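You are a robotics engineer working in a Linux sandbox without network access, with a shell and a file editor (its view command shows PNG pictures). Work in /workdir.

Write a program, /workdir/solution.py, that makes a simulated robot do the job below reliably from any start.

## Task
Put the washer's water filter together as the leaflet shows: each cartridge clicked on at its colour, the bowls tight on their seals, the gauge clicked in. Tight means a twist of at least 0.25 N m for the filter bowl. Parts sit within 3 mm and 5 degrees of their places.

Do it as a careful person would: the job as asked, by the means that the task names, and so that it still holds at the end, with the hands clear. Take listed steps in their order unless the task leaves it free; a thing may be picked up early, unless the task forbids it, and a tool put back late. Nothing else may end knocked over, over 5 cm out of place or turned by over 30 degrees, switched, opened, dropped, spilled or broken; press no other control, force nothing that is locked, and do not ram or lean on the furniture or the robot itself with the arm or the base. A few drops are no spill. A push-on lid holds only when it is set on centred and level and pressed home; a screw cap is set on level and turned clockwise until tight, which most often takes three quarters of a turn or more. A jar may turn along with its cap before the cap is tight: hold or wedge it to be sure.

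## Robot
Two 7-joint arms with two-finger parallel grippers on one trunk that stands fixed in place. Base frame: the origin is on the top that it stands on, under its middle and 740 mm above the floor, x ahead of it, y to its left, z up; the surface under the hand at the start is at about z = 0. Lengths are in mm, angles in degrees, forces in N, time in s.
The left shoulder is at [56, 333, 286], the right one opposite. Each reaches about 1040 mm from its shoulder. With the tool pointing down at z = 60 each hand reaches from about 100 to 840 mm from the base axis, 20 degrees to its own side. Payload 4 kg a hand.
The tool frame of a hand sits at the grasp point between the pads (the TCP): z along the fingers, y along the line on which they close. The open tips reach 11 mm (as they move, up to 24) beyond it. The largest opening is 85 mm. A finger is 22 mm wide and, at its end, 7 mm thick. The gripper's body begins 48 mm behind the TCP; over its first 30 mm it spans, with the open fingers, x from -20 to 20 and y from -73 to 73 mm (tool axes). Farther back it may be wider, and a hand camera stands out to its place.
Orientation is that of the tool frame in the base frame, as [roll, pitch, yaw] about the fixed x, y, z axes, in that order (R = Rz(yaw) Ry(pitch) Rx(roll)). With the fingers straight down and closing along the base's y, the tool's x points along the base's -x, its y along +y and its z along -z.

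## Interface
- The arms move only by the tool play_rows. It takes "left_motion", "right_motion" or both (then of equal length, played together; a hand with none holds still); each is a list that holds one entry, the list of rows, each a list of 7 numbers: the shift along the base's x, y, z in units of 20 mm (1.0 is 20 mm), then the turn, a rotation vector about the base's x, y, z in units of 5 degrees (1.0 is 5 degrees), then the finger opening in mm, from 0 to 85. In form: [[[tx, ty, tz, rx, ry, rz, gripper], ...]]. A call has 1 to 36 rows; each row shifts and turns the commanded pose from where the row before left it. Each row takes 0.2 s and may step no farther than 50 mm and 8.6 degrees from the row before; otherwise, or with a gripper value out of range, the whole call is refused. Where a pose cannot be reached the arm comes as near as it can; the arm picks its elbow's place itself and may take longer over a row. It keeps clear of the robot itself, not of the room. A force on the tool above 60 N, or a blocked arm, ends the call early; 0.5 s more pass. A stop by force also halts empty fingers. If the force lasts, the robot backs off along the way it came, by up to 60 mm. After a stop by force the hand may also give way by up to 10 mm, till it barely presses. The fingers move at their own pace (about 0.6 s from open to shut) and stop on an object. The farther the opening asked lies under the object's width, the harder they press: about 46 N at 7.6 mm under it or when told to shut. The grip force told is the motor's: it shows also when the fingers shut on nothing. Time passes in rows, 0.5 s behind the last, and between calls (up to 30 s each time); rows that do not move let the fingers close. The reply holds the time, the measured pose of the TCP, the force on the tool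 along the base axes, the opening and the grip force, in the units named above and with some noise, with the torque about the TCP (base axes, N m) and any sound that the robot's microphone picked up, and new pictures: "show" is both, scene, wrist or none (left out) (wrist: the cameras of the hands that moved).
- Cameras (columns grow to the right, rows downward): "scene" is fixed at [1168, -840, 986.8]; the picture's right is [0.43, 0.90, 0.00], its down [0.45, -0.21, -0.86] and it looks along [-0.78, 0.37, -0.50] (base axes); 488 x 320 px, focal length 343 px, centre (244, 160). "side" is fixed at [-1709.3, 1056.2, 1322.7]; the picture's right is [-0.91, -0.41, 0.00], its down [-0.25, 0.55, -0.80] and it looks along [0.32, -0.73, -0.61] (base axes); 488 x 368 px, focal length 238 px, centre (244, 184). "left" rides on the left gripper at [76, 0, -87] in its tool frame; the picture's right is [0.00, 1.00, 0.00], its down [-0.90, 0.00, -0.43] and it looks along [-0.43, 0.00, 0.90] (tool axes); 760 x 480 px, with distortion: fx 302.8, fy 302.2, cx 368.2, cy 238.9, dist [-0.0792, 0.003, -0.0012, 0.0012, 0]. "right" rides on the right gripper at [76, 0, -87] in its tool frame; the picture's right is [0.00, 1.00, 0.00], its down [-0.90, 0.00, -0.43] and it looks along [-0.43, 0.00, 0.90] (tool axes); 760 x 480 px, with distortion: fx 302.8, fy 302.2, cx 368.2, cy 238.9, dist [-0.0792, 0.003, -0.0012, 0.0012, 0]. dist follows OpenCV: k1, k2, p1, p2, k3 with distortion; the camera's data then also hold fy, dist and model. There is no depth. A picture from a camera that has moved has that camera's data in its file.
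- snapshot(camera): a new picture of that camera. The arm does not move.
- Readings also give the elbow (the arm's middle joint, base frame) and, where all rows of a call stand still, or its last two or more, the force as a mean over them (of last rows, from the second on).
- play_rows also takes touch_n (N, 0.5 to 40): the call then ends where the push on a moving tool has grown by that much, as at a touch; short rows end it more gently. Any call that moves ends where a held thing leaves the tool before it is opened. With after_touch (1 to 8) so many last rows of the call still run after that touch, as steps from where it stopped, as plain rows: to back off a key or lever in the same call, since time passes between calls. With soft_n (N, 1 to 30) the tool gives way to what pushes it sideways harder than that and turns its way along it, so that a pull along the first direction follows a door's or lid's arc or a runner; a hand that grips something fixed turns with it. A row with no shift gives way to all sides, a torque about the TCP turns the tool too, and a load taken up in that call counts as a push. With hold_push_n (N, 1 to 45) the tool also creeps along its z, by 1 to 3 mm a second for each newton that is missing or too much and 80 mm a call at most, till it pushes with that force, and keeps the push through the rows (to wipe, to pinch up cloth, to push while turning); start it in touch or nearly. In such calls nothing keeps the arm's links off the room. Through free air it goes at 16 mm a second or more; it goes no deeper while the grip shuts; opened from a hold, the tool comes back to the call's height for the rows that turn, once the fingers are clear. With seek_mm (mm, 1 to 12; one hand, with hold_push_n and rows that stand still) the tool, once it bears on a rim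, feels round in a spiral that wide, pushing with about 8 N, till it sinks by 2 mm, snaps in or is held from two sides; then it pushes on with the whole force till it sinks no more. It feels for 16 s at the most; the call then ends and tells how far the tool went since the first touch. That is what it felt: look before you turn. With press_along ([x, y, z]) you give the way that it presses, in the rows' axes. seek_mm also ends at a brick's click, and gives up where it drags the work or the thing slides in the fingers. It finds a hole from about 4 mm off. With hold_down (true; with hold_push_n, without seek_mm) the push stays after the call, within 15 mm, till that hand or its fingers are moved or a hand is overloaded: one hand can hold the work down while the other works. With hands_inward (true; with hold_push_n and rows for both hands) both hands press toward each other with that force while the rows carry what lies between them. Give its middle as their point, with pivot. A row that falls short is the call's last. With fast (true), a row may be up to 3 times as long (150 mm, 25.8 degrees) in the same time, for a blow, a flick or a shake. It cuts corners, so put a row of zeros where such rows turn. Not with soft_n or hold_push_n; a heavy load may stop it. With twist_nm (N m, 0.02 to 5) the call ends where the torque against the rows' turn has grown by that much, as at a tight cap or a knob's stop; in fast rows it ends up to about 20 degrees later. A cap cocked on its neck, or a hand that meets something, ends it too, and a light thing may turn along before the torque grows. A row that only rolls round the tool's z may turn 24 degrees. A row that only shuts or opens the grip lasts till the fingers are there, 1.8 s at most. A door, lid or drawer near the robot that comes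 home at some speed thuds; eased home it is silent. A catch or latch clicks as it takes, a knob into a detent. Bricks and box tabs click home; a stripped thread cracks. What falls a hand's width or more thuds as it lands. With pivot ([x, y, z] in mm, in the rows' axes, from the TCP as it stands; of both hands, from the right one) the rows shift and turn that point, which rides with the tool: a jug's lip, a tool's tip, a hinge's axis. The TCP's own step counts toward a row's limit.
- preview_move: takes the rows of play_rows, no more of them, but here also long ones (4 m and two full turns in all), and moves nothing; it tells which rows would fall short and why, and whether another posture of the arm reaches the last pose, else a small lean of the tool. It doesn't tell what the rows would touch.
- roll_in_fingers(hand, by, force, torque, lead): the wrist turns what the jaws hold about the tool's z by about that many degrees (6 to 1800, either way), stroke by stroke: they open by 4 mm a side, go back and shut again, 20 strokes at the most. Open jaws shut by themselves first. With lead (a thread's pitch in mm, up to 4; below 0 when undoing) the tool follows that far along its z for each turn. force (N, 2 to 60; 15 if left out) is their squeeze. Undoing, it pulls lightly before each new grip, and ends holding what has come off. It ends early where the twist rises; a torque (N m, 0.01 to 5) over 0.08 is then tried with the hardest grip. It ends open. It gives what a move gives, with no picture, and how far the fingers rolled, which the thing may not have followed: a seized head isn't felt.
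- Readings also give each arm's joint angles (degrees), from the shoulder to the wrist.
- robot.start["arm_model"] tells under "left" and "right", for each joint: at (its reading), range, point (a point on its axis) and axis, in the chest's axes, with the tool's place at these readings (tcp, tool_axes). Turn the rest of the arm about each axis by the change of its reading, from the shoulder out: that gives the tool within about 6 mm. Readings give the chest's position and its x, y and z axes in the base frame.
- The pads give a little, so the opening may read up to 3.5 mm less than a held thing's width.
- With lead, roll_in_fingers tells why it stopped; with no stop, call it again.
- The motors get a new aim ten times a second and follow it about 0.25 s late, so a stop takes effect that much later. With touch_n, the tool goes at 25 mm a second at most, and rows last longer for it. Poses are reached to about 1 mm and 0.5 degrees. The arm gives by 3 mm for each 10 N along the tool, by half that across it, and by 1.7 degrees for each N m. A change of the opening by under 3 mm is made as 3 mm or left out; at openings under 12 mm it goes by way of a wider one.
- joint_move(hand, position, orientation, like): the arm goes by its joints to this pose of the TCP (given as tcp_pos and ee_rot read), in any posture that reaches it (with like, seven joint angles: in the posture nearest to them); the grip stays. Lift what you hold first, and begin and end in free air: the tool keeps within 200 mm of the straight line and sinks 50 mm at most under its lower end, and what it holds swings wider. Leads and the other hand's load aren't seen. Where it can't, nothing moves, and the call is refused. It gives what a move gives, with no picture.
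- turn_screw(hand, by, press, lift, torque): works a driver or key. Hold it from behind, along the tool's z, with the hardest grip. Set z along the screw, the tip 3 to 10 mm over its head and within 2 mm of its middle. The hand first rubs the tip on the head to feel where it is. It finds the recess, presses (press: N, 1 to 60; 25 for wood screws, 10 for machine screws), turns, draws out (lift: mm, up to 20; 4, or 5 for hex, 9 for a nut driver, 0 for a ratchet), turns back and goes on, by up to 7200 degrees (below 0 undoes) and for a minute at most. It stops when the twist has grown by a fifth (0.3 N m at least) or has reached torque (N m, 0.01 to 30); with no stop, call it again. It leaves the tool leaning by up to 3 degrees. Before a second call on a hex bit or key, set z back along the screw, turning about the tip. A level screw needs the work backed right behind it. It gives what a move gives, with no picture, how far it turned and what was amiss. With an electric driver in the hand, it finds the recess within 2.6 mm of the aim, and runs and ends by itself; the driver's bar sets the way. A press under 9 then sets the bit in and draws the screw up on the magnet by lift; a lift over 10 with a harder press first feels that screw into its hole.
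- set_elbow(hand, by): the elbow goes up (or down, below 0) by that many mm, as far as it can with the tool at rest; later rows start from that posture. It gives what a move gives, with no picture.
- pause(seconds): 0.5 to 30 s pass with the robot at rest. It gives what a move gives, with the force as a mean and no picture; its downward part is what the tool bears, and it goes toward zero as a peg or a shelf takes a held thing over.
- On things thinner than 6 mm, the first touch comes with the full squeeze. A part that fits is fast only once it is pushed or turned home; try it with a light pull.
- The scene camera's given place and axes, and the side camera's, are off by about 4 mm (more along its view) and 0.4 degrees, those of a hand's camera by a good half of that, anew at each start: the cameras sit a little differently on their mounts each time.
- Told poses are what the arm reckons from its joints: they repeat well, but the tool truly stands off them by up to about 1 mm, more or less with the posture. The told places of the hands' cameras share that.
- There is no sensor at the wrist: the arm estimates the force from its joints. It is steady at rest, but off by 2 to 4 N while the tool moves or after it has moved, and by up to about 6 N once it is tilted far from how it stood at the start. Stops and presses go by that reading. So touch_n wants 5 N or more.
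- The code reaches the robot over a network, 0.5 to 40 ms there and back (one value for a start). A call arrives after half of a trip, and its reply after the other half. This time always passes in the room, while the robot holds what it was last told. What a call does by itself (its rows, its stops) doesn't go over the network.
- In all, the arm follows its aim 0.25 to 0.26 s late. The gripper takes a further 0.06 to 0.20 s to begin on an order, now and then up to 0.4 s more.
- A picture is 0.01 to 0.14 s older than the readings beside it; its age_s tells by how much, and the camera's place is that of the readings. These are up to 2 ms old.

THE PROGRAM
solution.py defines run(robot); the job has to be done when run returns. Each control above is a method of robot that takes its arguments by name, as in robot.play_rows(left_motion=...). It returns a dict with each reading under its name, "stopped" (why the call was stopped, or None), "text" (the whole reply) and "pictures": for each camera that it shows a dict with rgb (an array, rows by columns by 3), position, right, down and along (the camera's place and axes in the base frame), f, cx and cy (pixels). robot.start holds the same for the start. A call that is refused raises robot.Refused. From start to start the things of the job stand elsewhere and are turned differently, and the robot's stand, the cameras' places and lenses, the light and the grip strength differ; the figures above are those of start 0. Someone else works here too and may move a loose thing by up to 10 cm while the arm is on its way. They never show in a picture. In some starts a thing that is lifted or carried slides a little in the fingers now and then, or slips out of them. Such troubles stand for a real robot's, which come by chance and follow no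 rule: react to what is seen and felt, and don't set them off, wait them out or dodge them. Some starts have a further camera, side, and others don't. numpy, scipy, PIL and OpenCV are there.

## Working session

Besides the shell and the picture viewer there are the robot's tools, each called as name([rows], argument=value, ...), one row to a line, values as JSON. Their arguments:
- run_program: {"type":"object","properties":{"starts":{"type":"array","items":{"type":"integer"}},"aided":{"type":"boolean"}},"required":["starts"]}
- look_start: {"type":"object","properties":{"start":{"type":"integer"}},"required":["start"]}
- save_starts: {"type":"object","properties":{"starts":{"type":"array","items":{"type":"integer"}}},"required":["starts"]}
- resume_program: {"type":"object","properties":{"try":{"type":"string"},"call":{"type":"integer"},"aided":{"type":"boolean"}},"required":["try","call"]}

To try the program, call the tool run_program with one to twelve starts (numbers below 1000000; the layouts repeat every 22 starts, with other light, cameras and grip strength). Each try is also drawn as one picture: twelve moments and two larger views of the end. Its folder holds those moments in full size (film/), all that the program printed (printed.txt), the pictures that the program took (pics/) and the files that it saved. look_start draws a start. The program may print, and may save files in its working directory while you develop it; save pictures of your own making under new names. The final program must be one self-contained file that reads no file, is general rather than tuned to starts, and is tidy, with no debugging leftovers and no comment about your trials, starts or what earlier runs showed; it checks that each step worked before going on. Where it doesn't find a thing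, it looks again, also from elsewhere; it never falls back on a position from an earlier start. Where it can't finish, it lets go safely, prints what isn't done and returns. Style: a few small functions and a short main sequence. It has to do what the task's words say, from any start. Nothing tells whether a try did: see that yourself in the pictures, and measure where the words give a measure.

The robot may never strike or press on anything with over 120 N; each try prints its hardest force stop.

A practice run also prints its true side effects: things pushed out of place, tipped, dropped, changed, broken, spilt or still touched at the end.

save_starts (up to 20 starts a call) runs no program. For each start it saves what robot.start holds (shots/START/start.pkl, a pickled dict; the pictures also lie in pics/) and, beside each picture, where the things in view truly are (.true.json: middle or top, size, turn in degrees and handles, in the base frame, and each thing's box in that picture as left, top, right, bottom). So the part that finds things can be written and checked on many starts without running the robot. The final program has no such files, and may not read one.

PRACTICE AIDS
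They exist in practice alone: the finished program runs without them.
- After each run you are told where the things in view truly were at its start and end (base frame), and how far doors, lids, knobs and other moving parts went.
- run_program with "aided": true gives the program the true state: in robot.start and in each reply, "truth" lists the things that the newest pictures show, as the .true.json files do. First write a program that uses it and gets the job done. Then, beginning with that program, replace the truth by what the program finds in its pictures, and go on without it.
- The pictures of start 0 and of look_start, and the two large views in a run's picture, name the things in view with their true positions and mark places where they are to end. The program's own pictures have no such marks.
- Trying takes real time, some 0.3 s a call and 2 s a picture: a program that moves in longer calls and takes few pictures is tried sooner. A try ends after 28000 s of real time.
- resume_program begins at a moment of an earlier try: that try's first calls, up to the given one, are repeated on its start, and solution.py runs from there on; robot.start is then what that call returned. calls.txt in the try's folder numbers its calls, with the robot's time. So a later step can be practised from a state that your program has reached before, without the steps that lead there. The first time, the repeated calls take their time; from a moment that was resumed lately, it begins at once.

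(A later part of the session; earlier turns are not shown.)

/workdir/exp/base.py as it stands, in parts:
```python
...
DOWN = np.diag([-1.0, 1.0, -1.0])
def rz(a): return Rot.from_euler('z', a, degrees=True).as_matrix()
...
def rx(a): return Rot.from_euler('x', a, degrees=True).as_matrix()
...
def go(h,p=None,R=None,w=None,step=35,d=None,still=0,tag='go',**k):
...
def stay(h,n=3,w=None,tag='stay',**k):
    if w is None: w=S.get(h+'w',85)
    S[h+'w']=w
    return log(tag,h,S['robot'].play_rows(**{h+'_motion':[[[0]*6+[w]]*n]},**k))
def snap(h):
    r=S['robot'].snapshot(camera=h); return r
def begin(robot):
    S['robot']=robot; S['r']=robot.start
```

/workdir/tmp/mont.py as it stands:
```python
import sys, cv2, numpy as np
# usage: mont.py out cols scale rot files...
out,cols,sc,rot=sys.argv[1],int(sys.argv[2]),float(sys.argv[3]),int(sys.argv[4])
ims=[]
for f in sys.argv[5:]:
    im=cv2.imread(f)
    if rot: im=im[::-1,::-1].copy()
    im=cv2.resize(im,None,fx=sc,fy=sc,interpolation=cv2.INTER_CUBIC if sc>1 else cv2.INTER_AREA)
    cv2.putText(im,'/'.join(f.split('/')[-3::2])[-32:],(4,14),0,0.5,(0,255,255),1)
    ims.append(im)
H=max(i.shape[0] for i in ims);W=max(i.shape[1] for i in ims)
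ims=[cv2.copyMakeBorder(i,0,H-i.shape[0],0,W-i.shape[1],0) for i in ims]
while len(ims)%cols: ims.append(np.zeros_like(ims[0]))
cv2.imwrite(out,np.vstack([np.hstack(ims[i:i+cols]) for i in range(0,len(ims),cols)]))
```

View /workdir/tmp/a.png

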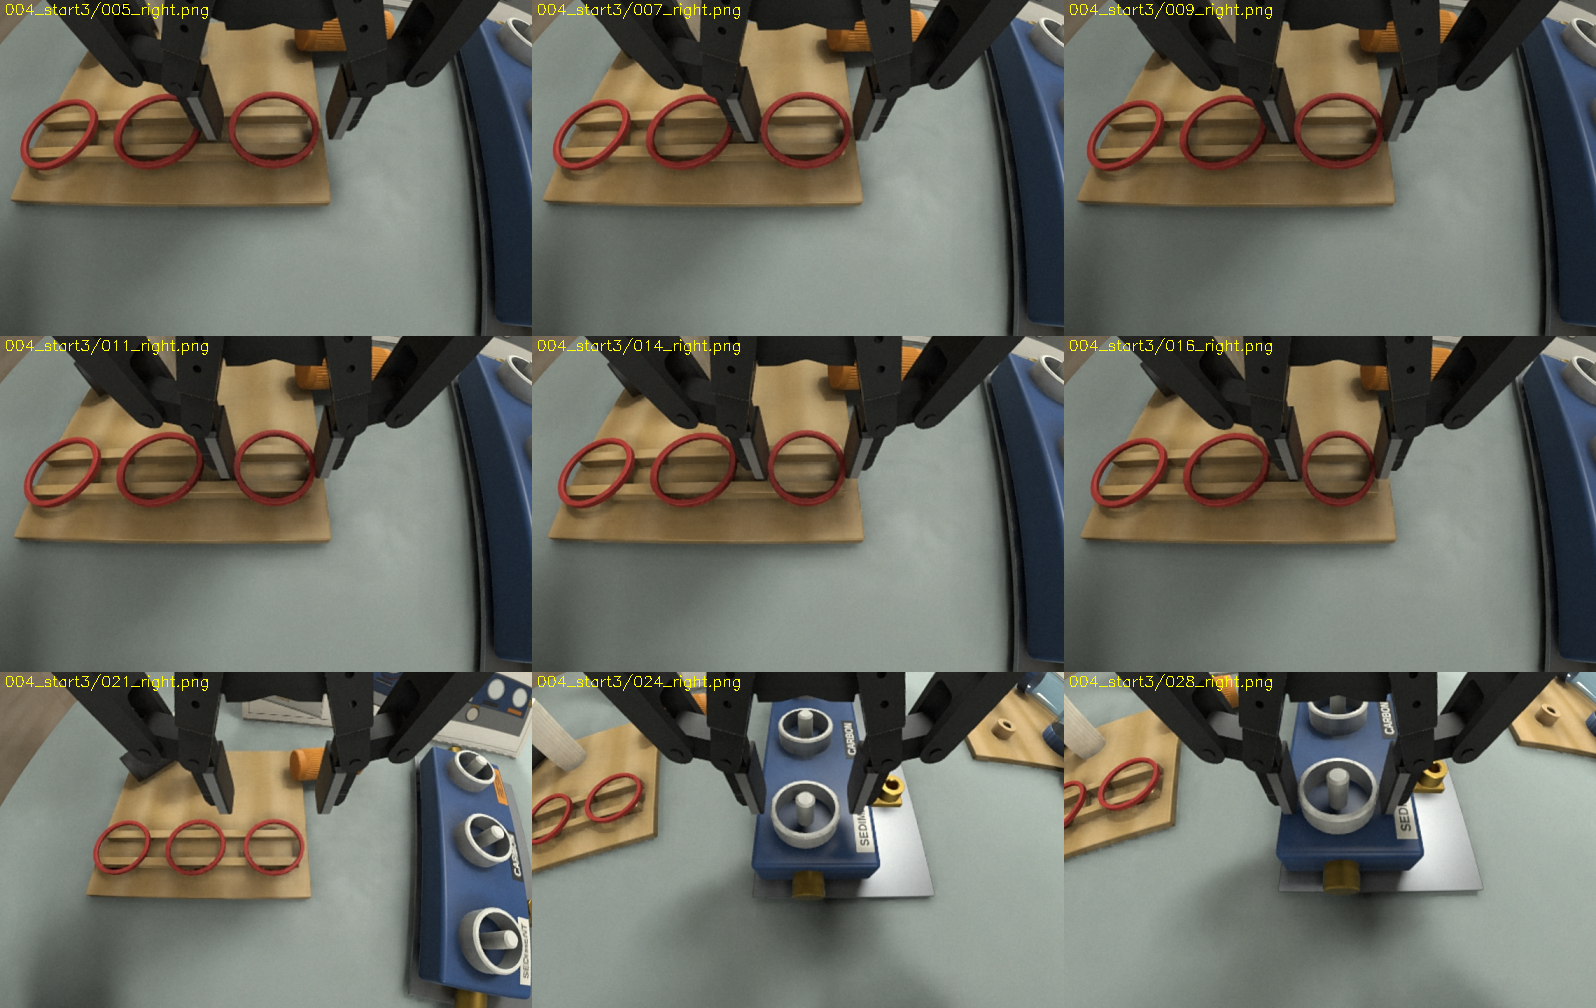

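```bash
cd /workdir; cat exp/base.py - > solution.py <<'E'
def run(robot):
    begin(robot)
    N=lambda k,y=0: np.array([276.13,3.46])+rz(-12.79)[:2,:2]@[85*k,y]
    go('left',[400,520,330],DOWN)
    go('right',[300,0,250],DOWN)
    go('right',[300,0,250],rz(-86)@DOWN)
    for k,(xy,w) in enumerate((([268,188],54),([262,260],53),([257,332],51.5))):
        R=rz(-86)@DOWN
        go('right',[*xy,150],R,w=64)
        go('right',[*xy,34.5],R,step=15,still=2)
        stay('right',3,w=w); snap('right')
        go('right',d=[0,0,110],step=10); snap('right')
        go('right',[*N(k-1),140],rz(-103)@DOWN)
        go('right',[*N(k-1),78],step=10,still=2); snap('right')
        go('right',[*N(k-1),57.5],step=2,touch_n=8); snap('right')
        stay('right',3,w=64); snap('right')
        go('right',d=[0,0,70]); r=snap('right'); print([t for t in r['truth'] if 'ring' in t['name']])
E
```

```text
(no output)
```

run_program(starts=[3], aided=true)

```text
start 3: the program ran to its end; ended at 61 s after 48 calls; force stops 0; side effects: none; picture: runs/005_start3/film.png
truly, at the start (base frame, mm): filter head middle [269.0, -25.0, 30.0], turned -13.0 degrees; seal ring middle [257.0, 332.0, 19.0], turned -86.0 degrees; seal ring middle [262.0, 260.0, 19.0], turned -86.0 degrees; seal ring middle [268.0, 188.0, 19.0], turned -86.0 degrees; sediment cartridge middle [352.0, 267.0, 47.0], turned -86.0 degrees; filter bowl middle [368.0, -272.0, 53.0], turned -105.0 degrees; carbon cartridge middle [375.0, 330.0, 24.0], turned 49.0 degrees; filter bowl middle [343.0, -397.0, 35.0], turned -176.0 degrees; resin cartridge middle [373.0, 136.0, 21.0], turned -158.0 degrees; filter bowl middle [255.0, -344.0, 53.0], turned -105.0 degrees; pressure gauge middle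 [196.0, -313.0, 17.0], turned 78.0 degrees; filter leaflet middle [554.0, 33.0, 133.0], turned -93.0 degrees; bowl board middle [311.0, -308.0, 11.0], turned -105.0 degrees; seal board middle [307.0, 264.0, 9.0], turned -86.0 degrees
truly, at the end (base frame, mm): filter head middle [269.0, -25.0, 30.0], turned -13.0 degrees; seal ring middle [257.0, 332.0, 19.0], turned -86.0 degrees; seal ring middle [275.0, 4.0, 38.0], turned -104.0 degrees; seal ring middle [193.0, 22.0, 38.0], turned -102.0 degrees; sediment cartridge middle [352.0, 267.0, 47.0], turned -86.0 degrees; filter bowl middle [368.0, -272.0, 53.0], turned -105.0 degrees; carbon cartridge middle [375.0, 330.0, 24.0], turned 49.0 degrees; filter bowl middle [343.0, -397.0, 35.0], turned -176.0 degrees; resin cartridge middle [373.0, 136.0, 21.0], turned -158.0 degrees; filter bowl middle [255.0, -344.0, 53.0], turned -105.0 degrees; pressure gauge middle [196.0, -313.0, 17.0], turned 78.0 degrees; filter leaflet middle [554.0, 33.0, 133.0], turned -93.0 degrees; seal board middle [307.0, 264.0, 9.0], turned -86.0 degrees; bowl board middle [311.0, -308.0, 11.0], turned -105.0 degrees; folded red shorts middle [168.0, -58.0, -166.0], turned -89.0 degrees; iron middle [140.0, 770.0, 215.0], turned 70.0 degrees
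.1, 23.1] stop None []
[{'name': 'seal ring', 'centre': [257.0, 332.0, 19.0], 'size': [55.0, 55.0, 4.0], 'yaw': -86.0, 'tilt': 0, 'foot_top_z': [17.0, 21.0]}, {'name': 'seal ring', 'centre': [275.0, 4.0, 38.0], 'size': [55.0, 55.0, 4.0], 'yaw': -104.0, 'tilt': 0, 'foot_top_z': [36.0, 40.0]}, {'name': 'seal ring', 'centre': [193.0, 22.0, 38.0], 'size': [55.0, 55.0, 4.0], 'yaw': -102.0, 'tilt': 0, 'foot_top_z': [36.0, 40.0]}]
go [257 332 150] right t 44.2 p [257.1, 332.8, 148.7] [-179.8, 0.5, 94.2] F [-0.5, -1.1, -0.7] T [0.41, -0.1, 0.06] w 64.4 0.1 q [73.9, 64.5, 3.0, 26.9, -2.7, 89.1, 21.6] stop None []
go [257.  332.   34.5] right t 46.7 p [257.4, 331.4, 34.8] [-179.9, -0.4, 94.1] F [-0.6, 0.0, -1.4] T [0.12, -0.15, 0.0] w 64.4 0.0 q [73.8, 68.0, 2.2, 40.3, -2.4, 71.4, 21.9] stop None []
stay right t 48.0 p [257.4, 331.4, 34.8] [-179.9, -0.4, 94.1] F [-0.7, -0.4, -1.4] T [0.15, -0.13, -0.03] w 51.7 1.0 q [73.8, 68.0, 2.2, 40.3, -2.4, 71.4, 21.9] stop None []
go [257.4 331.4 144.8] right t 50.9 p [257.3, 331.9, 145.5] [-179.9, -0.4, 94.1] F [-0.1, 0.7, -2.4] T [0.08, 0.1, -0.11] w 51.1 0.1 q [73.6, 63.0, 1.9, 30.9, -1.9, 85.7, 21.5] stop None []
go [359.  -15.4 140. ] right t 53.7 p [359.1, -16.0, 140.0] [179.9, -0.2, 76.9] F [-0.2, 0.2, -1.7] T [0.03, -0.07, 0.0] w 51.1 0.0 q [50.7, 27.9, 6.3, 103.7, -3.9, 48.4, 34.3] stop None []
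go [359.  -15.4  78. ] right t 56.0 p [358.7, -15.8, 76.9] [179.8, 0.1, 76.9] F [-0.6, -0.8, 0.2] T [0.27, 0.08, 0.11] w 51.1 0.1 q [49.9, 34.4, 5.1, 107.2, -4.4, 38.5, 34.6] stop None []
go [359.  -15.4  57.5] right t 58.5 p [358.6, -14.9, 58.3] [179.8, 0.0, 76.9] F [0.2, -0.2, -0.2] T [0.12, -0.02, 0.08] w 51.1 0.1 q [49.7, 36.6, 4.7, 107.9, -4.6, 35.6, 34.7] stop None []
stay right t 60.0 p [358.6, -14.9, 58.2] [179.8, 0.0, 76.9] F [0.1, -0.3, -0.3] T [0.13, -0.04, 0.08] w 64.4 0.0 q [49.7, 36.6, 4.7, 107.9, -4.6, 35.6, 34.7] stop None []
go [358.6 -14.9 128.2] right t 61.0 p [358.8, -15.5, 129.2] [179.8, -0.1, 76.9] F [-0.5, 0.0, -2.0] T [0.09, -0.03, -0.04] w 64.4 0.0 q [51.0, 28.9, 6.6, 104.4, -4.1, 46.7, 34.4] stop None []
[{'name': 'seal ring', 'centre': [257.0, 332.0, 19.0], 'size': [55.0, 55.0, 4.0], 'yaw': -86.0, 'tilt': 0, 'foot_top_z': [17.0, 21.0]}, {'name': 'seal ring', 'centre': [275.0, 4.0, 38.0], 'size': [55.0, 55.0, 4.0], 'yaw': -104.0, 'tilt': 0, 'foot_top_z': [36.0, 40.0]}, {'name': 'seal ring', 'centre': [193.0, 22.0, 38.0], 'size': [55.0, 55.0, 4.0], 'yaw': -102.0, 'tilt': 0, 'foot_top_z': [36.0, 40.0]}]
```

```bash
cd /workdir; P=runs/005_start3/pics; cut -c1-150 runs/005_start3/printed.txt | head -22;  python3 tmp/mont.py tmp/a.png 3 0.7 1 $(ls $P/*_right.png | tail -n +2 | sed -n '1,6p;7,9p;13,15p')
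```

```text
go [400 520 330] left t 1.6 p [399.8, 520.1, 329.8] [-179.9, 0.2, 180.0] F [1.2, -1.0, -0.8] T [0.18, 0.2, 0.03] w 85.1 0.1 q [14.0, 14.7, 56.5, 91.4,
go [300   0 250] right t 2.8 p [299.4, 0.4, 250.3] [180.0, 0.1, 180.0] F [-1.0, -1.0, -1.0] T [0.32, -0.19, 0.1] w 85.1 0.1 q [44.5, 17.4, -12.3, 97.2
go [300   0 250] right t 5.5 p [300.8, -0.1, 249.5] [179.9, -0.3, 93.8] F [-0.7, 0.9, -1.2] T [-0.11, -0.1, 0.07] w 85.1 0.2 q [56.4, 16.6, 3.7, 97.8,
go [268 188 150] right t 7.6 p [267.6, 188.7, 150.2] [180.0, 0.2, 94.1] F [-0.3, 0.3, -0.2] T [0.1, 0.01, -0.02] w 64.4 0.0 q [69.3, 41.5, 2.2, 75.2, 
go [268.  188.   34.5] right t 10.1 p [268.0, 187.6, 34.5] [180.0, 0.1, 94.1] F [-1.4, -1.2, -0.9] T [0.26, -0.3, -0.06] w 64.4 0.2 q [68.7, 50.4, 1.2
stay right t 11.4 p [268.0, 187.7, 34.6] [180.0, 0.1, 94.1] F [-1.3, -1.2, -0.7] T [0.27, -0.29, -0.06] w 54.3 0.3 q [68.7, 50.4, 1.2, 81.5, -1.2, 48.
go [268.  187.7 144.6] right t 14.1 p [267.8, 187.7, 145.2] [180.0, 0.0, 94.1] F [0.2, 0.1, -1.3] T [0.11, -0.02, -0.06] w 54.3 0.3 q [69.0, 41.6, 1.9
go [193.2  22.3 140. ] right t 15.8 p [193.3, 21.9, 139.7] [180.0, -0.1, 77.1] F [-1.4, 1.1, -1.0] T [-0.04, -0.25, 0.08] w 54.7 0.4 q [73.8, 22.0, 6.
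go [193.2  22.3  78. ] right t 18.1 p [193.0, 22.5, 77.8] [-180.0, 0.2, 77.2] F [-1.2, 0.1, 0.0] T [0.01, -0.23, 0.11] w 54.3 0.1 q [72.6, 29.5, 4.7, 
go [193.2  22.3  57.5] right t 20.9 p [193.4, 23.0, 58.0] [-180.0, 0.1, 77.2] F [-0.9, -0.3, 2.1] T [0.14, -0.16, 0.0] w 54.7 1.4 q [72.2, 32.1, 4.2, 
stay right t 22.2 p [193.4, 23.0, 58.0] [-180.0, 0.2, 77.2] F [-1.3, 0.0, 0.3] T [0.1, -0.19, 0.01] w 64.4 0.2 q [72.2, 32.1, 4.2, 118.6, -4.6, 29.6, 
go [193.4  23.  128. ] right t 23.1 p [193.6, 22.2, 128.5] [180.0, 0.0, 77.2] F [-0.3, -0.7, -2.0] T [0.22, 0.16, -0.04] w 64.4 0.1 q [72.7, 23.3, 4.9
[{'name': 'seal ring', 'centre': [257.0, 332.0, 19.0], 'size': [55.0, 55.0, 4.0], 'yaw': -86.0, 'tilt': 0, 'foot_top_z': [17.0, 21.0]}, {'name': 'seal
go [262 260 150] right t 25.4 p [262.9, 260.4, 149.7] [-180.0, 0.2, 93.7] F [-1.3, -0.7, -1.0] T [0.24, -0.21, 0.04] w 64.4 0.1 q [71.6, 50.6, 1.4, 56
go [262.  260.   34.5] right t 27.9 p [261.5, 260.6, 34.3] [179.9, -0.2, 94.2] F [-0.7, -1.7, -0.1] T [0.28, 0.05, -0.04] w 64.4 0.0 q [71.9, 57.7, 1.
stay right t 29.2 p [261.4, 260.7, 34.4] [179.9, -0.2, 94.2] F [-0.7, -1.6, 0.1] T [0.28, 0.06, -0.05] w 54.0 0.9 q [71.9, 57.7, 1.9, 64.3, -1.9, 57.8
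go [261.4 260.7 144.4] right t 31.9 p [262.0, 259.7, 144.7] [179.9, -0.2, 94.2] F [-0.2, -0.4, -1.5] T [0.21, 0.07, 0.1] w 54.0 0.4 q [71.5, 50.3, 1.3
go [276.1   3.5 140. ] right t 34.2 p [275.6, 4.0, 139.8] [179.9, -0.1, 77.1] F [-1.2, 0.0, -1.3] T [0.16, 0.02, -0.03] w 53.6 0.4 q [62.1, 24.2, 6.8,
go [276.1   3.5  78. ] right t 36.5 p [276.8, 3.2, 77.9] [179.9, 0.0, 77.2] F [0.0, 1.1, 1.0] T [-0.05, 0.19, 0.16] w 53.6 0.3 q [60.7, 31.2, 5.4, 114
go [276.1   3.5  57.5] right t 39.2 p [275.7, 4.2, 57.4] [179.9, -0.1, 76.7] F [0.4, 2.7, -0.4] T [0.15, -0.1, -0.05] w 54.7 8.7 q [60.6, 33.7, 4.9, 1
stay right t 40.5 p [275.4, 3.7, 57.1] [179.9, -0.1, 76.7] F [0.2, 0.7, -0.2] T [0.04, 0.04, -0.08] w 64.4 0.1 q [60.6, 33.7, 4.9, 115.2, -5.1, 31.1, 
go [275.4   3.7 127.1] right t 41.6 p [275.4, 3.2, 127.5] [179.9, -0.2, 76.7] F [-0.1, 0.2, -2.0] T [0.03, 0.04, 0.0] w 64.4 0.0 q [61.1, 25.3, 5.5, 1
```

View /workdir/tmp/a.png

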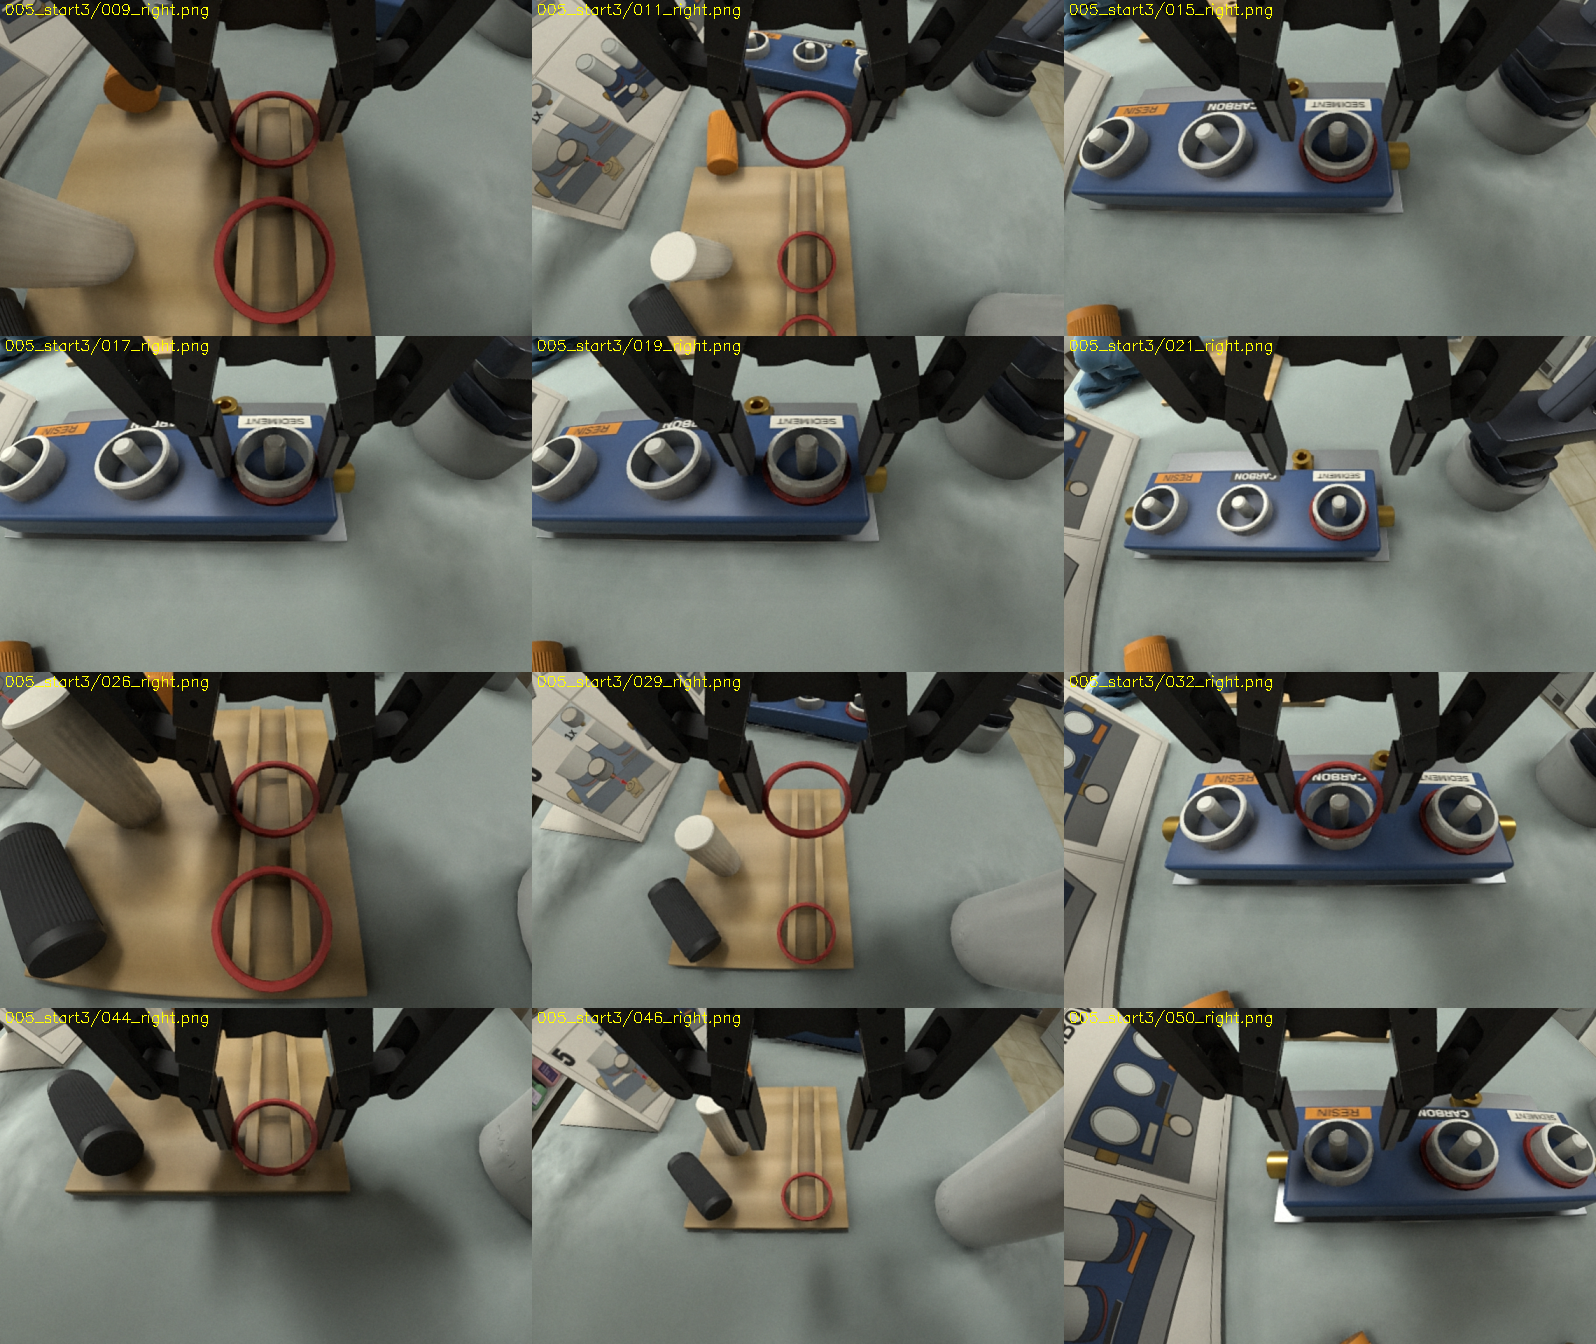

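```bash
cd /workdir; cat exp/base.py - > solution.py <<'E'
def rings(r): print('RINGS',[(t['centre'],t['tilt']) for t in r['truth'] if 'ring' in t['name']])
def run(robot):
    begin(robot)
    N=lambda k,y=0: np.array([276.13,3.46])+rz(-12.79)[:2,:2]@[85*k,y]
    go('left',[400,520,330],DOWN)
    go('right',[300,0,250],DOWN)
    for k,(xy,yaw,tilt) in enumerate((([268,188],4,0),([262,260],-86,0),([257,332],-86,8))):
        R=rz(yaw)@DOWN
        at=np.array(xy)-R[:2,1]*25
        go('right',[*at,150],R,w=16)
        go('right',[*at,48],R,step=15)
        go('right',[*at,36],R,step=2,touch_n=5)
        go('right',d=[0,0,.8],still=2); snap('right')
        stay('right',4,w=0); snap('right')
        go('right',d=[0,0,110],step=10); rings(snap('right'))
        R2=rz(yaw-17)@DOWN@rx(tilt)
        off=R2@[0,25,22]
        go('right',np.r_[N(k-1),120]-off,R2)
        go('right',np.r_[N(k-1),62]-off,step=10,still=2); rings(snap('right'))
        go('right',np.r_[N(k-1),45]-off,step=2,touch_n=5); rings(snap('right'))
        go('right',d=[0,0,.8])
        stay('right',3,w=14); rings(snap('right'))
        go('right',d=[0,0,70]); rings(snap('right'))
E
```

```text
(no output)
```

run_program(starts=[3], aided=true)

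```text
start 3: the program ran to its end; ended at 64 s after 59 calls; force stops 2, the hardest at 60 N; side effects: none; picture: runs/006_start3/film.png
truly, at the start (base frame, mm): filter head middle [269.0, -25.0, 30.0], turned -13.0 degrees; seal ring middle [257.0, 332.0, 19.0], turned -86.0 degrees; seal ring middle [262.0, 260.0, 19.0], turned -86.0 degrees; seal ring middle [268.0, 188.0, 19.0], turned -86.0 degrees; sediment cartridge middle [352.0, 267.0, 47.0], turned -86.0 degrees; filter bowl middle [368.0, -272.0, 53.0], turned -105.0 degrees; carbon cartridge middle [375.0, 330.0, 24.0], turned 49.0 degrees; filter bowl middle [343.0, -397.0, 35.0], turned -176.0 degrees; resin cartridge middle [373.0, 136.0, 21.0], turned -158.0 degrees; filter bowl middle [255.0, -344.0, 53.0], turned -105.0 degrees; pressure gauge middle [196.0, -313.0, 17.0], turned 78.0 degrees; filter leaflet middle [554.0, 33.0, 133.0], turned -93.0 degrees; bowl board middle [311.0, -308.0, 11.0], turned -105.0 degrees; seal board middle [307.0, 264.0, 9.0], turned -86.0 degrees
truly, at the end (base frame, mm): filter head middle [269.0, -25.0, 30.0], turned -13.0 degrees; seal ring middle [266.0, 305.0, 19.0], turned -140.0 degrees; seal ring middle [276.0, 4.0, 38.0], turned -103.0 degrees; seal ring middle [194.0, 22.0, 38.0], turned -102.0 degrees; sediment cartridge middle [352.0, 267.0, 47.0], turned -86.0 degrees; filter bowl middle [368.0, -272.0, 53.0], turned -105.0 degrees; carbon cartridge middle [375.0, 330.0, 24.0], turned 49.0 degrees; filter bowl middle [343.0, -397.0, 35.0], turned -176.0 degrees; resin cartridge middle [373.0, 136.0, 21.0], turned -158.0 degrees; filter bowl middle [255.0, -344.0, 53.0], turned -105.0 degrees; pressure gauge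 middle [196.0, -313.0, 17.0], turned 78.0 degrees; filter leaflet middle [554.0, 33.0, 133.0], turned -93.0 degrees; seal board middle [307.0, 264.0, 9.0], turned -86.0 degrees; bowl board middle [311.0, -308.0, 11.0], turned -105.0 degrees; folded red shorts middle [168.0, -58.0, -166.0], turned -89.0 degrees; iron middle [140.0, 770.0, 215.0], turned 70.0 degrees
330.5, 81.3] [179.8, -0.3, 93.9] F [-0.3, -1.0, -2.2] T [0.26, -0.12, -0.13] w 0.0 33.9 q [77.8, 63.5, 8.2, 41.7, -7.6, 74.7, 21.7] stop stopped in row 4 (right hand): the held thing left the tool; the commanded pose is now the measured one ['stops so far: 2, the hardest at 60 N', 'stopped in row 4 (right hand): the held thing left the tool; the commanded pose is now the measured one']
RINGS [([266.0, 305.0, 19.0], 0), ([276.0, 4.0, 38.0], 0), ([194.0, 22.0, 38.0], 0)]
go [337.9 -10.5 145.3] right t 56.4 p [337.3, -10.7, 145.2] [-171.9, -0.4, 77.0] F [-2.1, -0.1, -0.4] T [0.1, -0.19, -0.01] w 0.0 34.4 q [49.6, 28.8, 8.5, 101.6, -13.4, 55.0, 43.3] stop None ['stops so far: 2, the hardest at 60 N']
go [337.9 -10.5  87.3] right t 58.5 p [338.3, -10.8, 86.6] [-171.9, -0.2, 77.1] F [-1.0, -0.8, 0.8] T [0.2, -0.17, 0.05] w 0.0 34.4 q [48.4, 34.7, 6.8, 104.8, -14.8, 46.1, 45.2] stop None ['stops so far: 2, the hardest at 60 N']
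RINGS [([266.0, 305.0, 19.0], 0), ([276.0, 4.0, 38.0], 0), ([194.0, 22.0, 38.0], 0)]
go [337.9 -10.5  70.3] right t 60.9 p [338.9, -10.5, 75.2] [-171.9, -0.2, 77.1] F [-1.2, -0.5, 1.0] T [0.17, -0.18, 0.09] w 0.0 34.3 q [48.0, 36.0, 6.3, 105.2, -15.0, 44.5, 45.6] stop stopped in row 9 (right hand): the force on the tool changed by as much as was asked; the commanded pose now lies on the row's line, as far along as the tool got ['stops so far: 2, the hardest at 60 N', "stopped in row 9 (right hand): the force on the tool changed by as much as was asked; the commanded pose now lies on the row's line, as far along as the tool got"]
RINGS [([266.0, 305.0, 19.0], 0), ([276.0, 4.0, 38.0], 0), ([194.0, 22.0, 38.0], 0)]
go [338.9 -10.5  76. ] right t 61.6 p [338.5, -10.6, 76.0] [-172.0, -0.2, 77.1] F [-1.0, -0.2, 0.0] T [0.2, -0.14, 0.09] w 0.0 34.4 q [48.0, 35.8, 6.3, 105.2, -15.0, 44.5, 45.5] stop None ['stops so far: 2, the hardest at 60 N']
stay right t 63.0 p [338.0, -10.3, 76.4] [-171.9, -0.2, 77.1] F [-3.9, -0.6, 0.4] T [0.35, -0.21, 0.11] w 14.1 0.1 q [48.1, 35.8, 6.3, 105.2, -15.0, 44.6, 45.5] stop None ['stops so far: 2, the hardest at 60 N']
RINGS [([266.0, 305.0, 19.0], 0), ([276.0, 4.0, 38.0], 0), ([194.0, 22.0, 38.0], 0)]
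go [338.  -10.3 146.4] right t 63.9 p [338.3, -11.3, 146.8] [-172.0, -0.1, 76.9] F [-0.1, -0.2, -1.9] T [0.18, 0.03, -0.05] w 14.1 0.1 q [48.8, 28.8, 7.2, 101.1, -12.3, 55.4, 42.1] stop None ['stops so far: 2, the hardest at 60 N']
RINGS [([266.0, 305.0, 19.0], 0), ([276.0, 4.0, 38.0], 0), ([194.0, 22.0, 38.0], 0)]
```

```bash
cd /workdir; P=runs/006_start3/pics; sed -e 's/ T \[[^]]*\]//; s/ q \[[^]]*\]//' runs/006_start3/printed.txt | cut -c1-190 | head -48;  python3 tmp/mont.py tmp/a.png 3 0.7 1 $(ls $P/*_right.png | tail -n +2 | sed -n '1,3p;5,7p;9,10p;12p;15,17p')
```

```text
go [400 520 330] left t 1.6 p [399.2, 519.6, 330.2] [-179.9, 0.2, 180.0] F [1.7, -0.4, -0.3] w 85.1 0.1 stop None []
go [300   0 250] right t 2.8 p [299.2, -0.5, 250.4] [180.0, 0.1, 180.0] F [-0.5, -0.5, -0.8] w 85.1 0.1 stop None []
go [269.7 163.1 150. ] right t 4.9 p [269.8, 163.7, 150.2] [179.9, -0.1, -176.0] F [-1.2, 0.4, 0.1] w 16.0 0.0 stop None []
go [269.7 163.1  48. ] right t 6.8 p [270.8, 162.5, 47.6] [180.0, -0.1, -176.0] F [-1.6, -1.3, -0.9] w 16.0 0.0 stop None []
go [269.7 163.1  36. ] right t 8.6 p [269.7, 164.1, 41.4] [179.9, -0.1, -176.1] F [-0.1, 0.3, 0.0] w 16.0 0.1 stop stopped in row 6 (right hand): the force on the tool changed by as much as 
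go [269.7 164.1  42.2] right t 9.7 p [269.8, 164.0, 42.3] [179.9, -0.1, -176.0] F [-0.5, -0.7, -0.3] w 16.0 0.1 stop None []
stay right t 11.2 p [269.7, 164.1, 42.5] [180.0, 0.4, -176.0] F [-1.0, -0.9, -0.5] w 6.1 41.3 stop None []
go [269.7 164.1 152.5] right t 13.9 p [269.4, 163.5, 152.4] [180.0, 0.4, -176.0] F [-0.1, -1.2, -1.3] w 6.1 41.1 stop None []
RINGS [([257.0, 332.0, 19.0], 0), ([262.0, 260.0, 19.0], 0), ([268.0, 188.0, 129.0], 1)]
go [187.6  -2.1 142. ] right t 15.6 p [188.0, -2.6, 141.3] [179.9, -0.3, 167.3] F [-1.3, 0.4, -1.7] w 6.1 40.8 stop None []
go [187.6  -2.1  84. ] right t 17.7 p [187.0, -1.4, 84.1] [180.0, -0.3, 166.8] F [-1.7, -0.4, -0.2] w 6.1 40.8 stop None []
RINGS [([257.0, 332.0, 19.0], 0), ([262.0, 260.0, 19.0], 0), ([192.0, 22.0, 61.0], 1)]
go [187.6  -2.1  67. ] right t 19.7 p [188.2, -0.7, 78.1] [179.7, -0.2, 166.9] F [0.0, 0.7, 0.2] w 6.1 40.9 stop stopped in row 7 (right hand): the force on the tool passed its limit at 60 N
RINGS [([257.0, 332.0, 19.0], 0), ([262.0, 260.0, 19.0], 0), ([194.0, 23.0, 54.0], 1)]
go [188.2  -0.7  78.9] right t 20.4 p [188.4, -1.2, 76.1] [-179.9, -0.3, 166.8] F [-2.0, 1.2, -1.8] w 6.1 41.5 stop None ['stops so far: 1, the hardest at 60 N']
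stay right t 21.7 p [188.4, -1.1, 76.4] [-180.0, -0.3, 166.8] F [0.0, -1.0, -1.4] w 14.1 0.0 stop None ['stops so far: 1, the hardest at 60 N']
RINGS [([257.0, 332.0, 19.0], 0), ([262.0, 260.0, 19.0], 0), ([194.0, 22.0, 38.0], 0)]
go [188.4  -1.1 146.4] right t 22.6 p [188.2, -0.9, 146.8] [179.8, -0.3, 166.8] F [0.3, -0.4, -1.3] w 14.1 0.1 stop None ['stops so far: 1, the hardest at 60 N']
RINGS [([257.0, 332.0, 19.0], 0), ([262.0, 260.0, 19.0], 0), ([194.0, 22.0, 38.0], 0)]
go [237.1 258.3 150. ] right t 25.1 p [237.4, 258.3, 149.6] [-179.7, 0.1, 93.8] F [-1.2, -1.1, -0.7] w 16.7 0.1 stop None ['stops so far: 1, the hardest at 60 N']
go [237.1 258.3  48. ] right t 27.1 p [238.0, 258.1, 47.6] [179.8, 0.1, 94.0] F [-1.0, 0.5, -0.5] w 16.7 0.0 stop None ['stops so far: 1, the hardest at 60 N']
go [237.1 258.3  36. ] right t 28.9 p [237.1, 258.6, 41.3] [179.8, 0.1, 94.1] F [-0.5, 0.2, 0.5] w 16.7 0.0 stop stopped in row 6 (right hand): the force on the tool changed by as much as wa
go [237.1 258.6  42.1] right t 29.9 p [236.9, 258.4, 42.5] [179.8, 0.1, 94.1] F [-1.2, 0.5, -0.6] w 16.7 0.0 stop None ['stops so far: 1, the hardest at 60 N']
stay right t 31.5 p [236.9, 258.4, 42.6] [179.8, 0.1, 94.1] F [-1.1, 0.4, -0.3] w 6.1 41.5 stop None ['stops so far: 1, the hardest at 60 N']
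go [236.9 258.4 152.6] right t 34.2 p [236.6, 257.8, 152.1] [179.8, 0.1, 94.0] F [-1.0, 0.3, -1.1] w 6.1 41.2 stop None ['stops so far: 1, the hardest at 60 N']
RINGS [([257.0, 332.0, 19.0], 0), ([261.0, 259.0, 129.0], 0), ([194.0, 22.0, 38.0], 0)]
go [251.8   9.1 142. ] right t 36.3 p [251.8, 8.5, 142.0] [-179.7, -0.5, 77.1] F [-0.7, 1.0, 0.0] w 6.1 41.5 stop None ['stops so far: 1, the hardest at 60 N']
go [251.8   9.1  84. ] right t 38.4 p [252.1, 9.5, 83.5] [-179.8, -0.3, 77.1] F [-0.8, -0.6, -0.3] w 6.1 41.5 stop None ['stops so far: 1, the hardest at 60 N']
RINGS [([257.0, 332.0, 19.0], 0), ([276.0, 4.0, 60.0], 1), ([194.0, 22.0, 38.0], 0)]
go [251.8   9.1  67. ] right t 40.3 p [252.8, 10.6, 75.6] [-179.7, -0.3, 77.1] F [1.0, -0.9, -0.1] w 6.1 41.1 stop stopped in row 7 (right hand): the force on the tool passed its limit at 60
RINGS [([257.0, 332.0, 19.0], 0), ([276.0, 5.0, 52.0], 1), ([194.0, 22.0, 38.0], 0)]
go [252.8  10.6  76.4] right t 41.0 p [253.0, 10.5, 76.8] [-179.8, -0.3, 77.1] F [-0.4, -1.0, -0.9] w 6.1 40.8 stop None ['stops so far: 2, the hardest at 60 N']
stay right t 42.3 p [252.9, 10.6, 76.9] [-179.8, -0.3, 77.1] F [-0.9, -0.6, -0.7] w 14.1 0.0 stop None ['stops so far: 2, the hardest at 60 N']
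RINGS [([257.0, 332.0, 19.0], 0), ([276.0, 4.0, 38.0], 0), ([194.0, 22.0, 38.0], 0)]
go [252.9  10.6 146.9] right t 43.4 p [252.9, 10.5, 146.8] [-179.8, -0.4, 77.1] F [0.2, -0.9, -1.6] w 14.1 0.0 stop None ['stops so far: 2, the hardest at 60 N']
RINGS [([257.0, 332.0, 19.0], 0), ([276.0, 4.0, 38.0], 0), ([194.0, 22.0, 38.0], 0)]
go [232.1 330.3 150. ] right t 45.9 p [231.7, 330.3, 149.3] [179.9, 0.3, 93.9] F [-1.0, -1.1, -0.3] w 16.7 0.1 stop None ['stops so far: 2, the hardest at 60 N']
go [232.1 330.3  48. ] right t 47.8 p [232.3, 330.9, 48.4] [179.9, -0.2, 93.9] F [-1.0, -1.6, 0.5] w 16.7 0.0 stop None ['stops so far: 2, the hardest at 60 N']
go [232.1 330.3  36. ] right t 49.8 p [232.5, 330.4, 41.3] [179.8, -0.2, 93.9] F [-0.3, 0.6, 1.2] w 16.7 0.0 stop stopped in row 7 (right hand): the force on the tool changed by as much as w
go [232.5 330.4  42.1] right t 50.9 p [232.6, 330.4, 42.4] [179.9, -0.2, 93.9] F [-0.2, 0.8, 0.3] w 16.7 0.1 stop None ['stops so far: 2, the hardest at 60 N']
stay right t 52.5 p [232.6, 330.4, 42.6] [179.8, -0.2, 93.9] F [-0.2, 0.9, 0.7] w 6.1 41.7 stop None ['stops so far: 2, the hardest at 60 N']
go [232.6 330.4 152.6] right t 53.7 p [232.2, 330.5, 81.3] [179.8, -0.3, 93.9] F [-0.3, -1.0, -2.2] w 0.0 33.9 stop stopped in row 4 (right hand): the held thing left the tool; the commanded
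RINGS [([266.0, 305.0, 19.0], 0), ([276.0, 4.0, 38.0], 0), ([194.0, 22.0, 38.0], 0)]
go [337.9 -10.5 145.3] right t 56.4 p [337.3, -10.7, 145.2] [-171.9, -0.4, 77.0] F [-2.1, -0.1, -0.4] w 0.0 34.4 stop None ['stops so far: 2, the hardest at 60 N']
go [337.9 -10.5  87.3] right t 58.5 p [338.3, -10.8, 86.6] [-171.9, -0.2, 77.1] F [-1.0, -0.8, 0.8] w 0.0 34.4 stop None ['stops so far: 2, the hardest at 60 N']
RINGS [([266.0, 305.0, 19.0], 0), ([276.0, 4.0, 38.0], 0), ([194.0, 22.0, 38.0], 0)]
go [337.9 -10.5  70.3] right t 60.9 p [338.9, -10.5, 75.2] [-171.9, -0.2, 77.1] F [-1.2, -0.5, 1.0] w 0.0 34.3 stop stopped in row 9 (right hand): the force on the tool changed by as much as
RINGS [([266.0, 305.0, 19.0], 0), ([276.0, 4.0, 38.0], 0), ([194.0, 22.0, 38.0], 0)]
```

View /workdir/tmp/a.png

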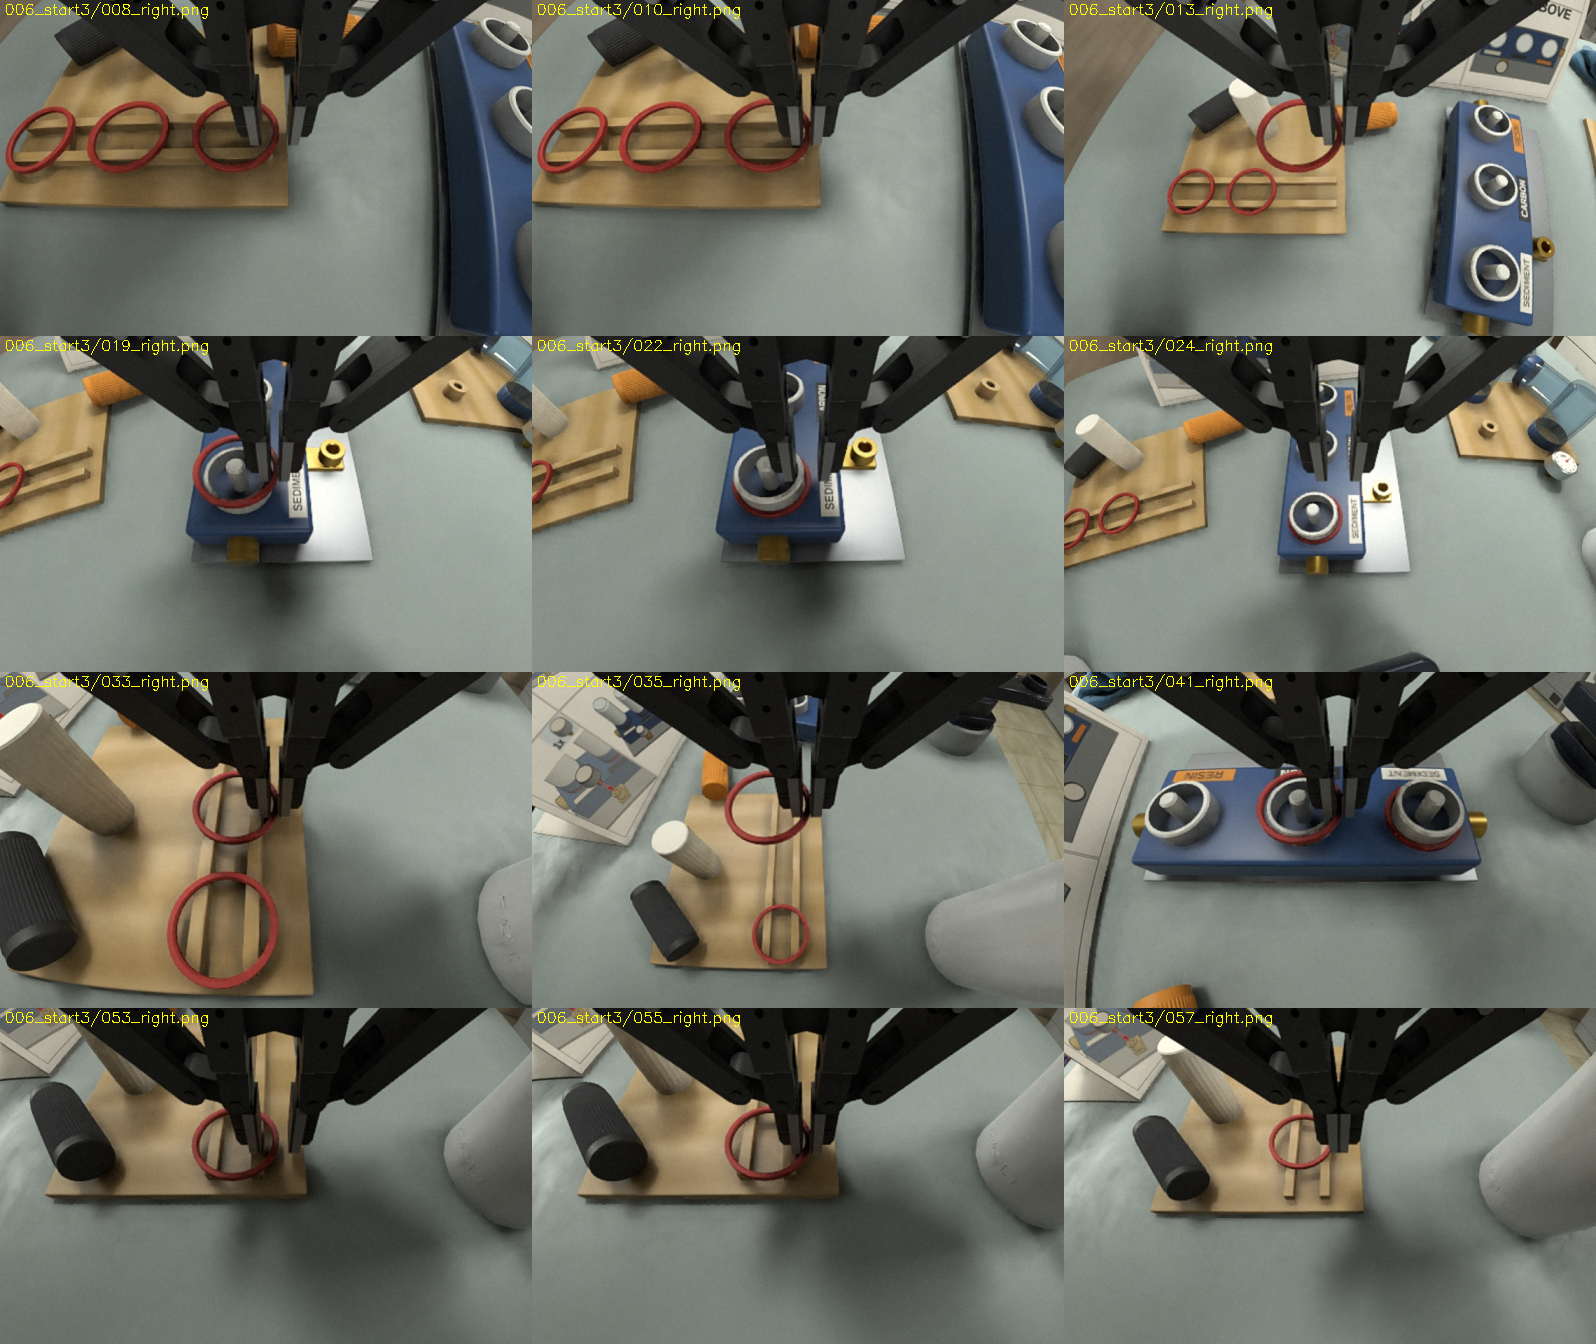

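```bash
cd /workdir
cat exp/base.py - > solution.py <<'E'
def tr(r,n): print('TRUTH',[(t['name'],t['centre'],t['tilt'],t['yaw']) for t in r['truth'] if n in t['name']])
def run(robot):
    begin(robot)
    N=lambda k,y=0: np.array([276.13,3.46])+rz(-12.79)[:2,:2]@[85*k,y]
    go('left',[400,520,330],DOWN)
    go('right',[300,0,250],DOWN)
    xy,yaw,k=[268,188],4,0
    R=rz(yaw)@DOWN
    at=np.array(xy)-R[:2,1]*25
    go('right',[*at,150],R,w=16)
    go('right',[*at,48],R,step=15)
    go('right',[*at,36],R,step=2,touch_n=5)
    go('right',d=[0,0,.8],still=2)
    stay('right',4,w=0)
    go('right',d=[0,0,110],step=10)
    R2=rz(yaw-17)@DOWN
    off=R2@[0,25,23.5]
    go('right',np.r_[N(k-1),120]-off,R2)
    go('right',np.r_[N(k-1),56]-off,step=10,still=2)
    for i in range(4): go('right',np.r_[N(k-1),56]-off,still=1)
    stay('right',3,w=14)
    go('right',d=[0,0,100]); tr(snap('right'),'ring')
    # cartridge
    R=rz(-30)@DOWN
    go('right',[352,267,170],R,w=60)
    go('right',[352,267,85],R,step=15,still=1); snap('right')
    stay('right',4,w=0)
    go('right',d=[0,0,100],step=15); tr(snap('right'),'sediment')
    go('right',[*N(-1),180],rz(-13)@DOWN)
    go('right',[*(N(-1)+[2,0]),141],step=10,still=2); tr(snap('right'),'sediment')
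    stay('right',3,hold_push_n=30,seek_mm=5); tr(snap('right'),'sediment')
    stay('right',8,hold_push_n=45); tr(snap('right'),'sediment')
    stay('right',3,w=60)
    go('right',d=[0,0,80]); tr(snap('right'),'sediment')
    # bowl
    R=rz(-30)@DOWN
    go('right',[368,-272,220],R,w=85)
    go('right',[368,-272,96.5],R,step=15,still=1); snap('right')
    stay('right',4,w=0)
    go('right',d=[0,0,130],step=15); tr(snap('right'),'bowl')
    go('right',[*N(-1),226],rz(20)@DOWN)
    go('right',[*N(-1),145],step=10,still=2); tr(snap('right'),'bowl')
E
```

```text
(no output)
```

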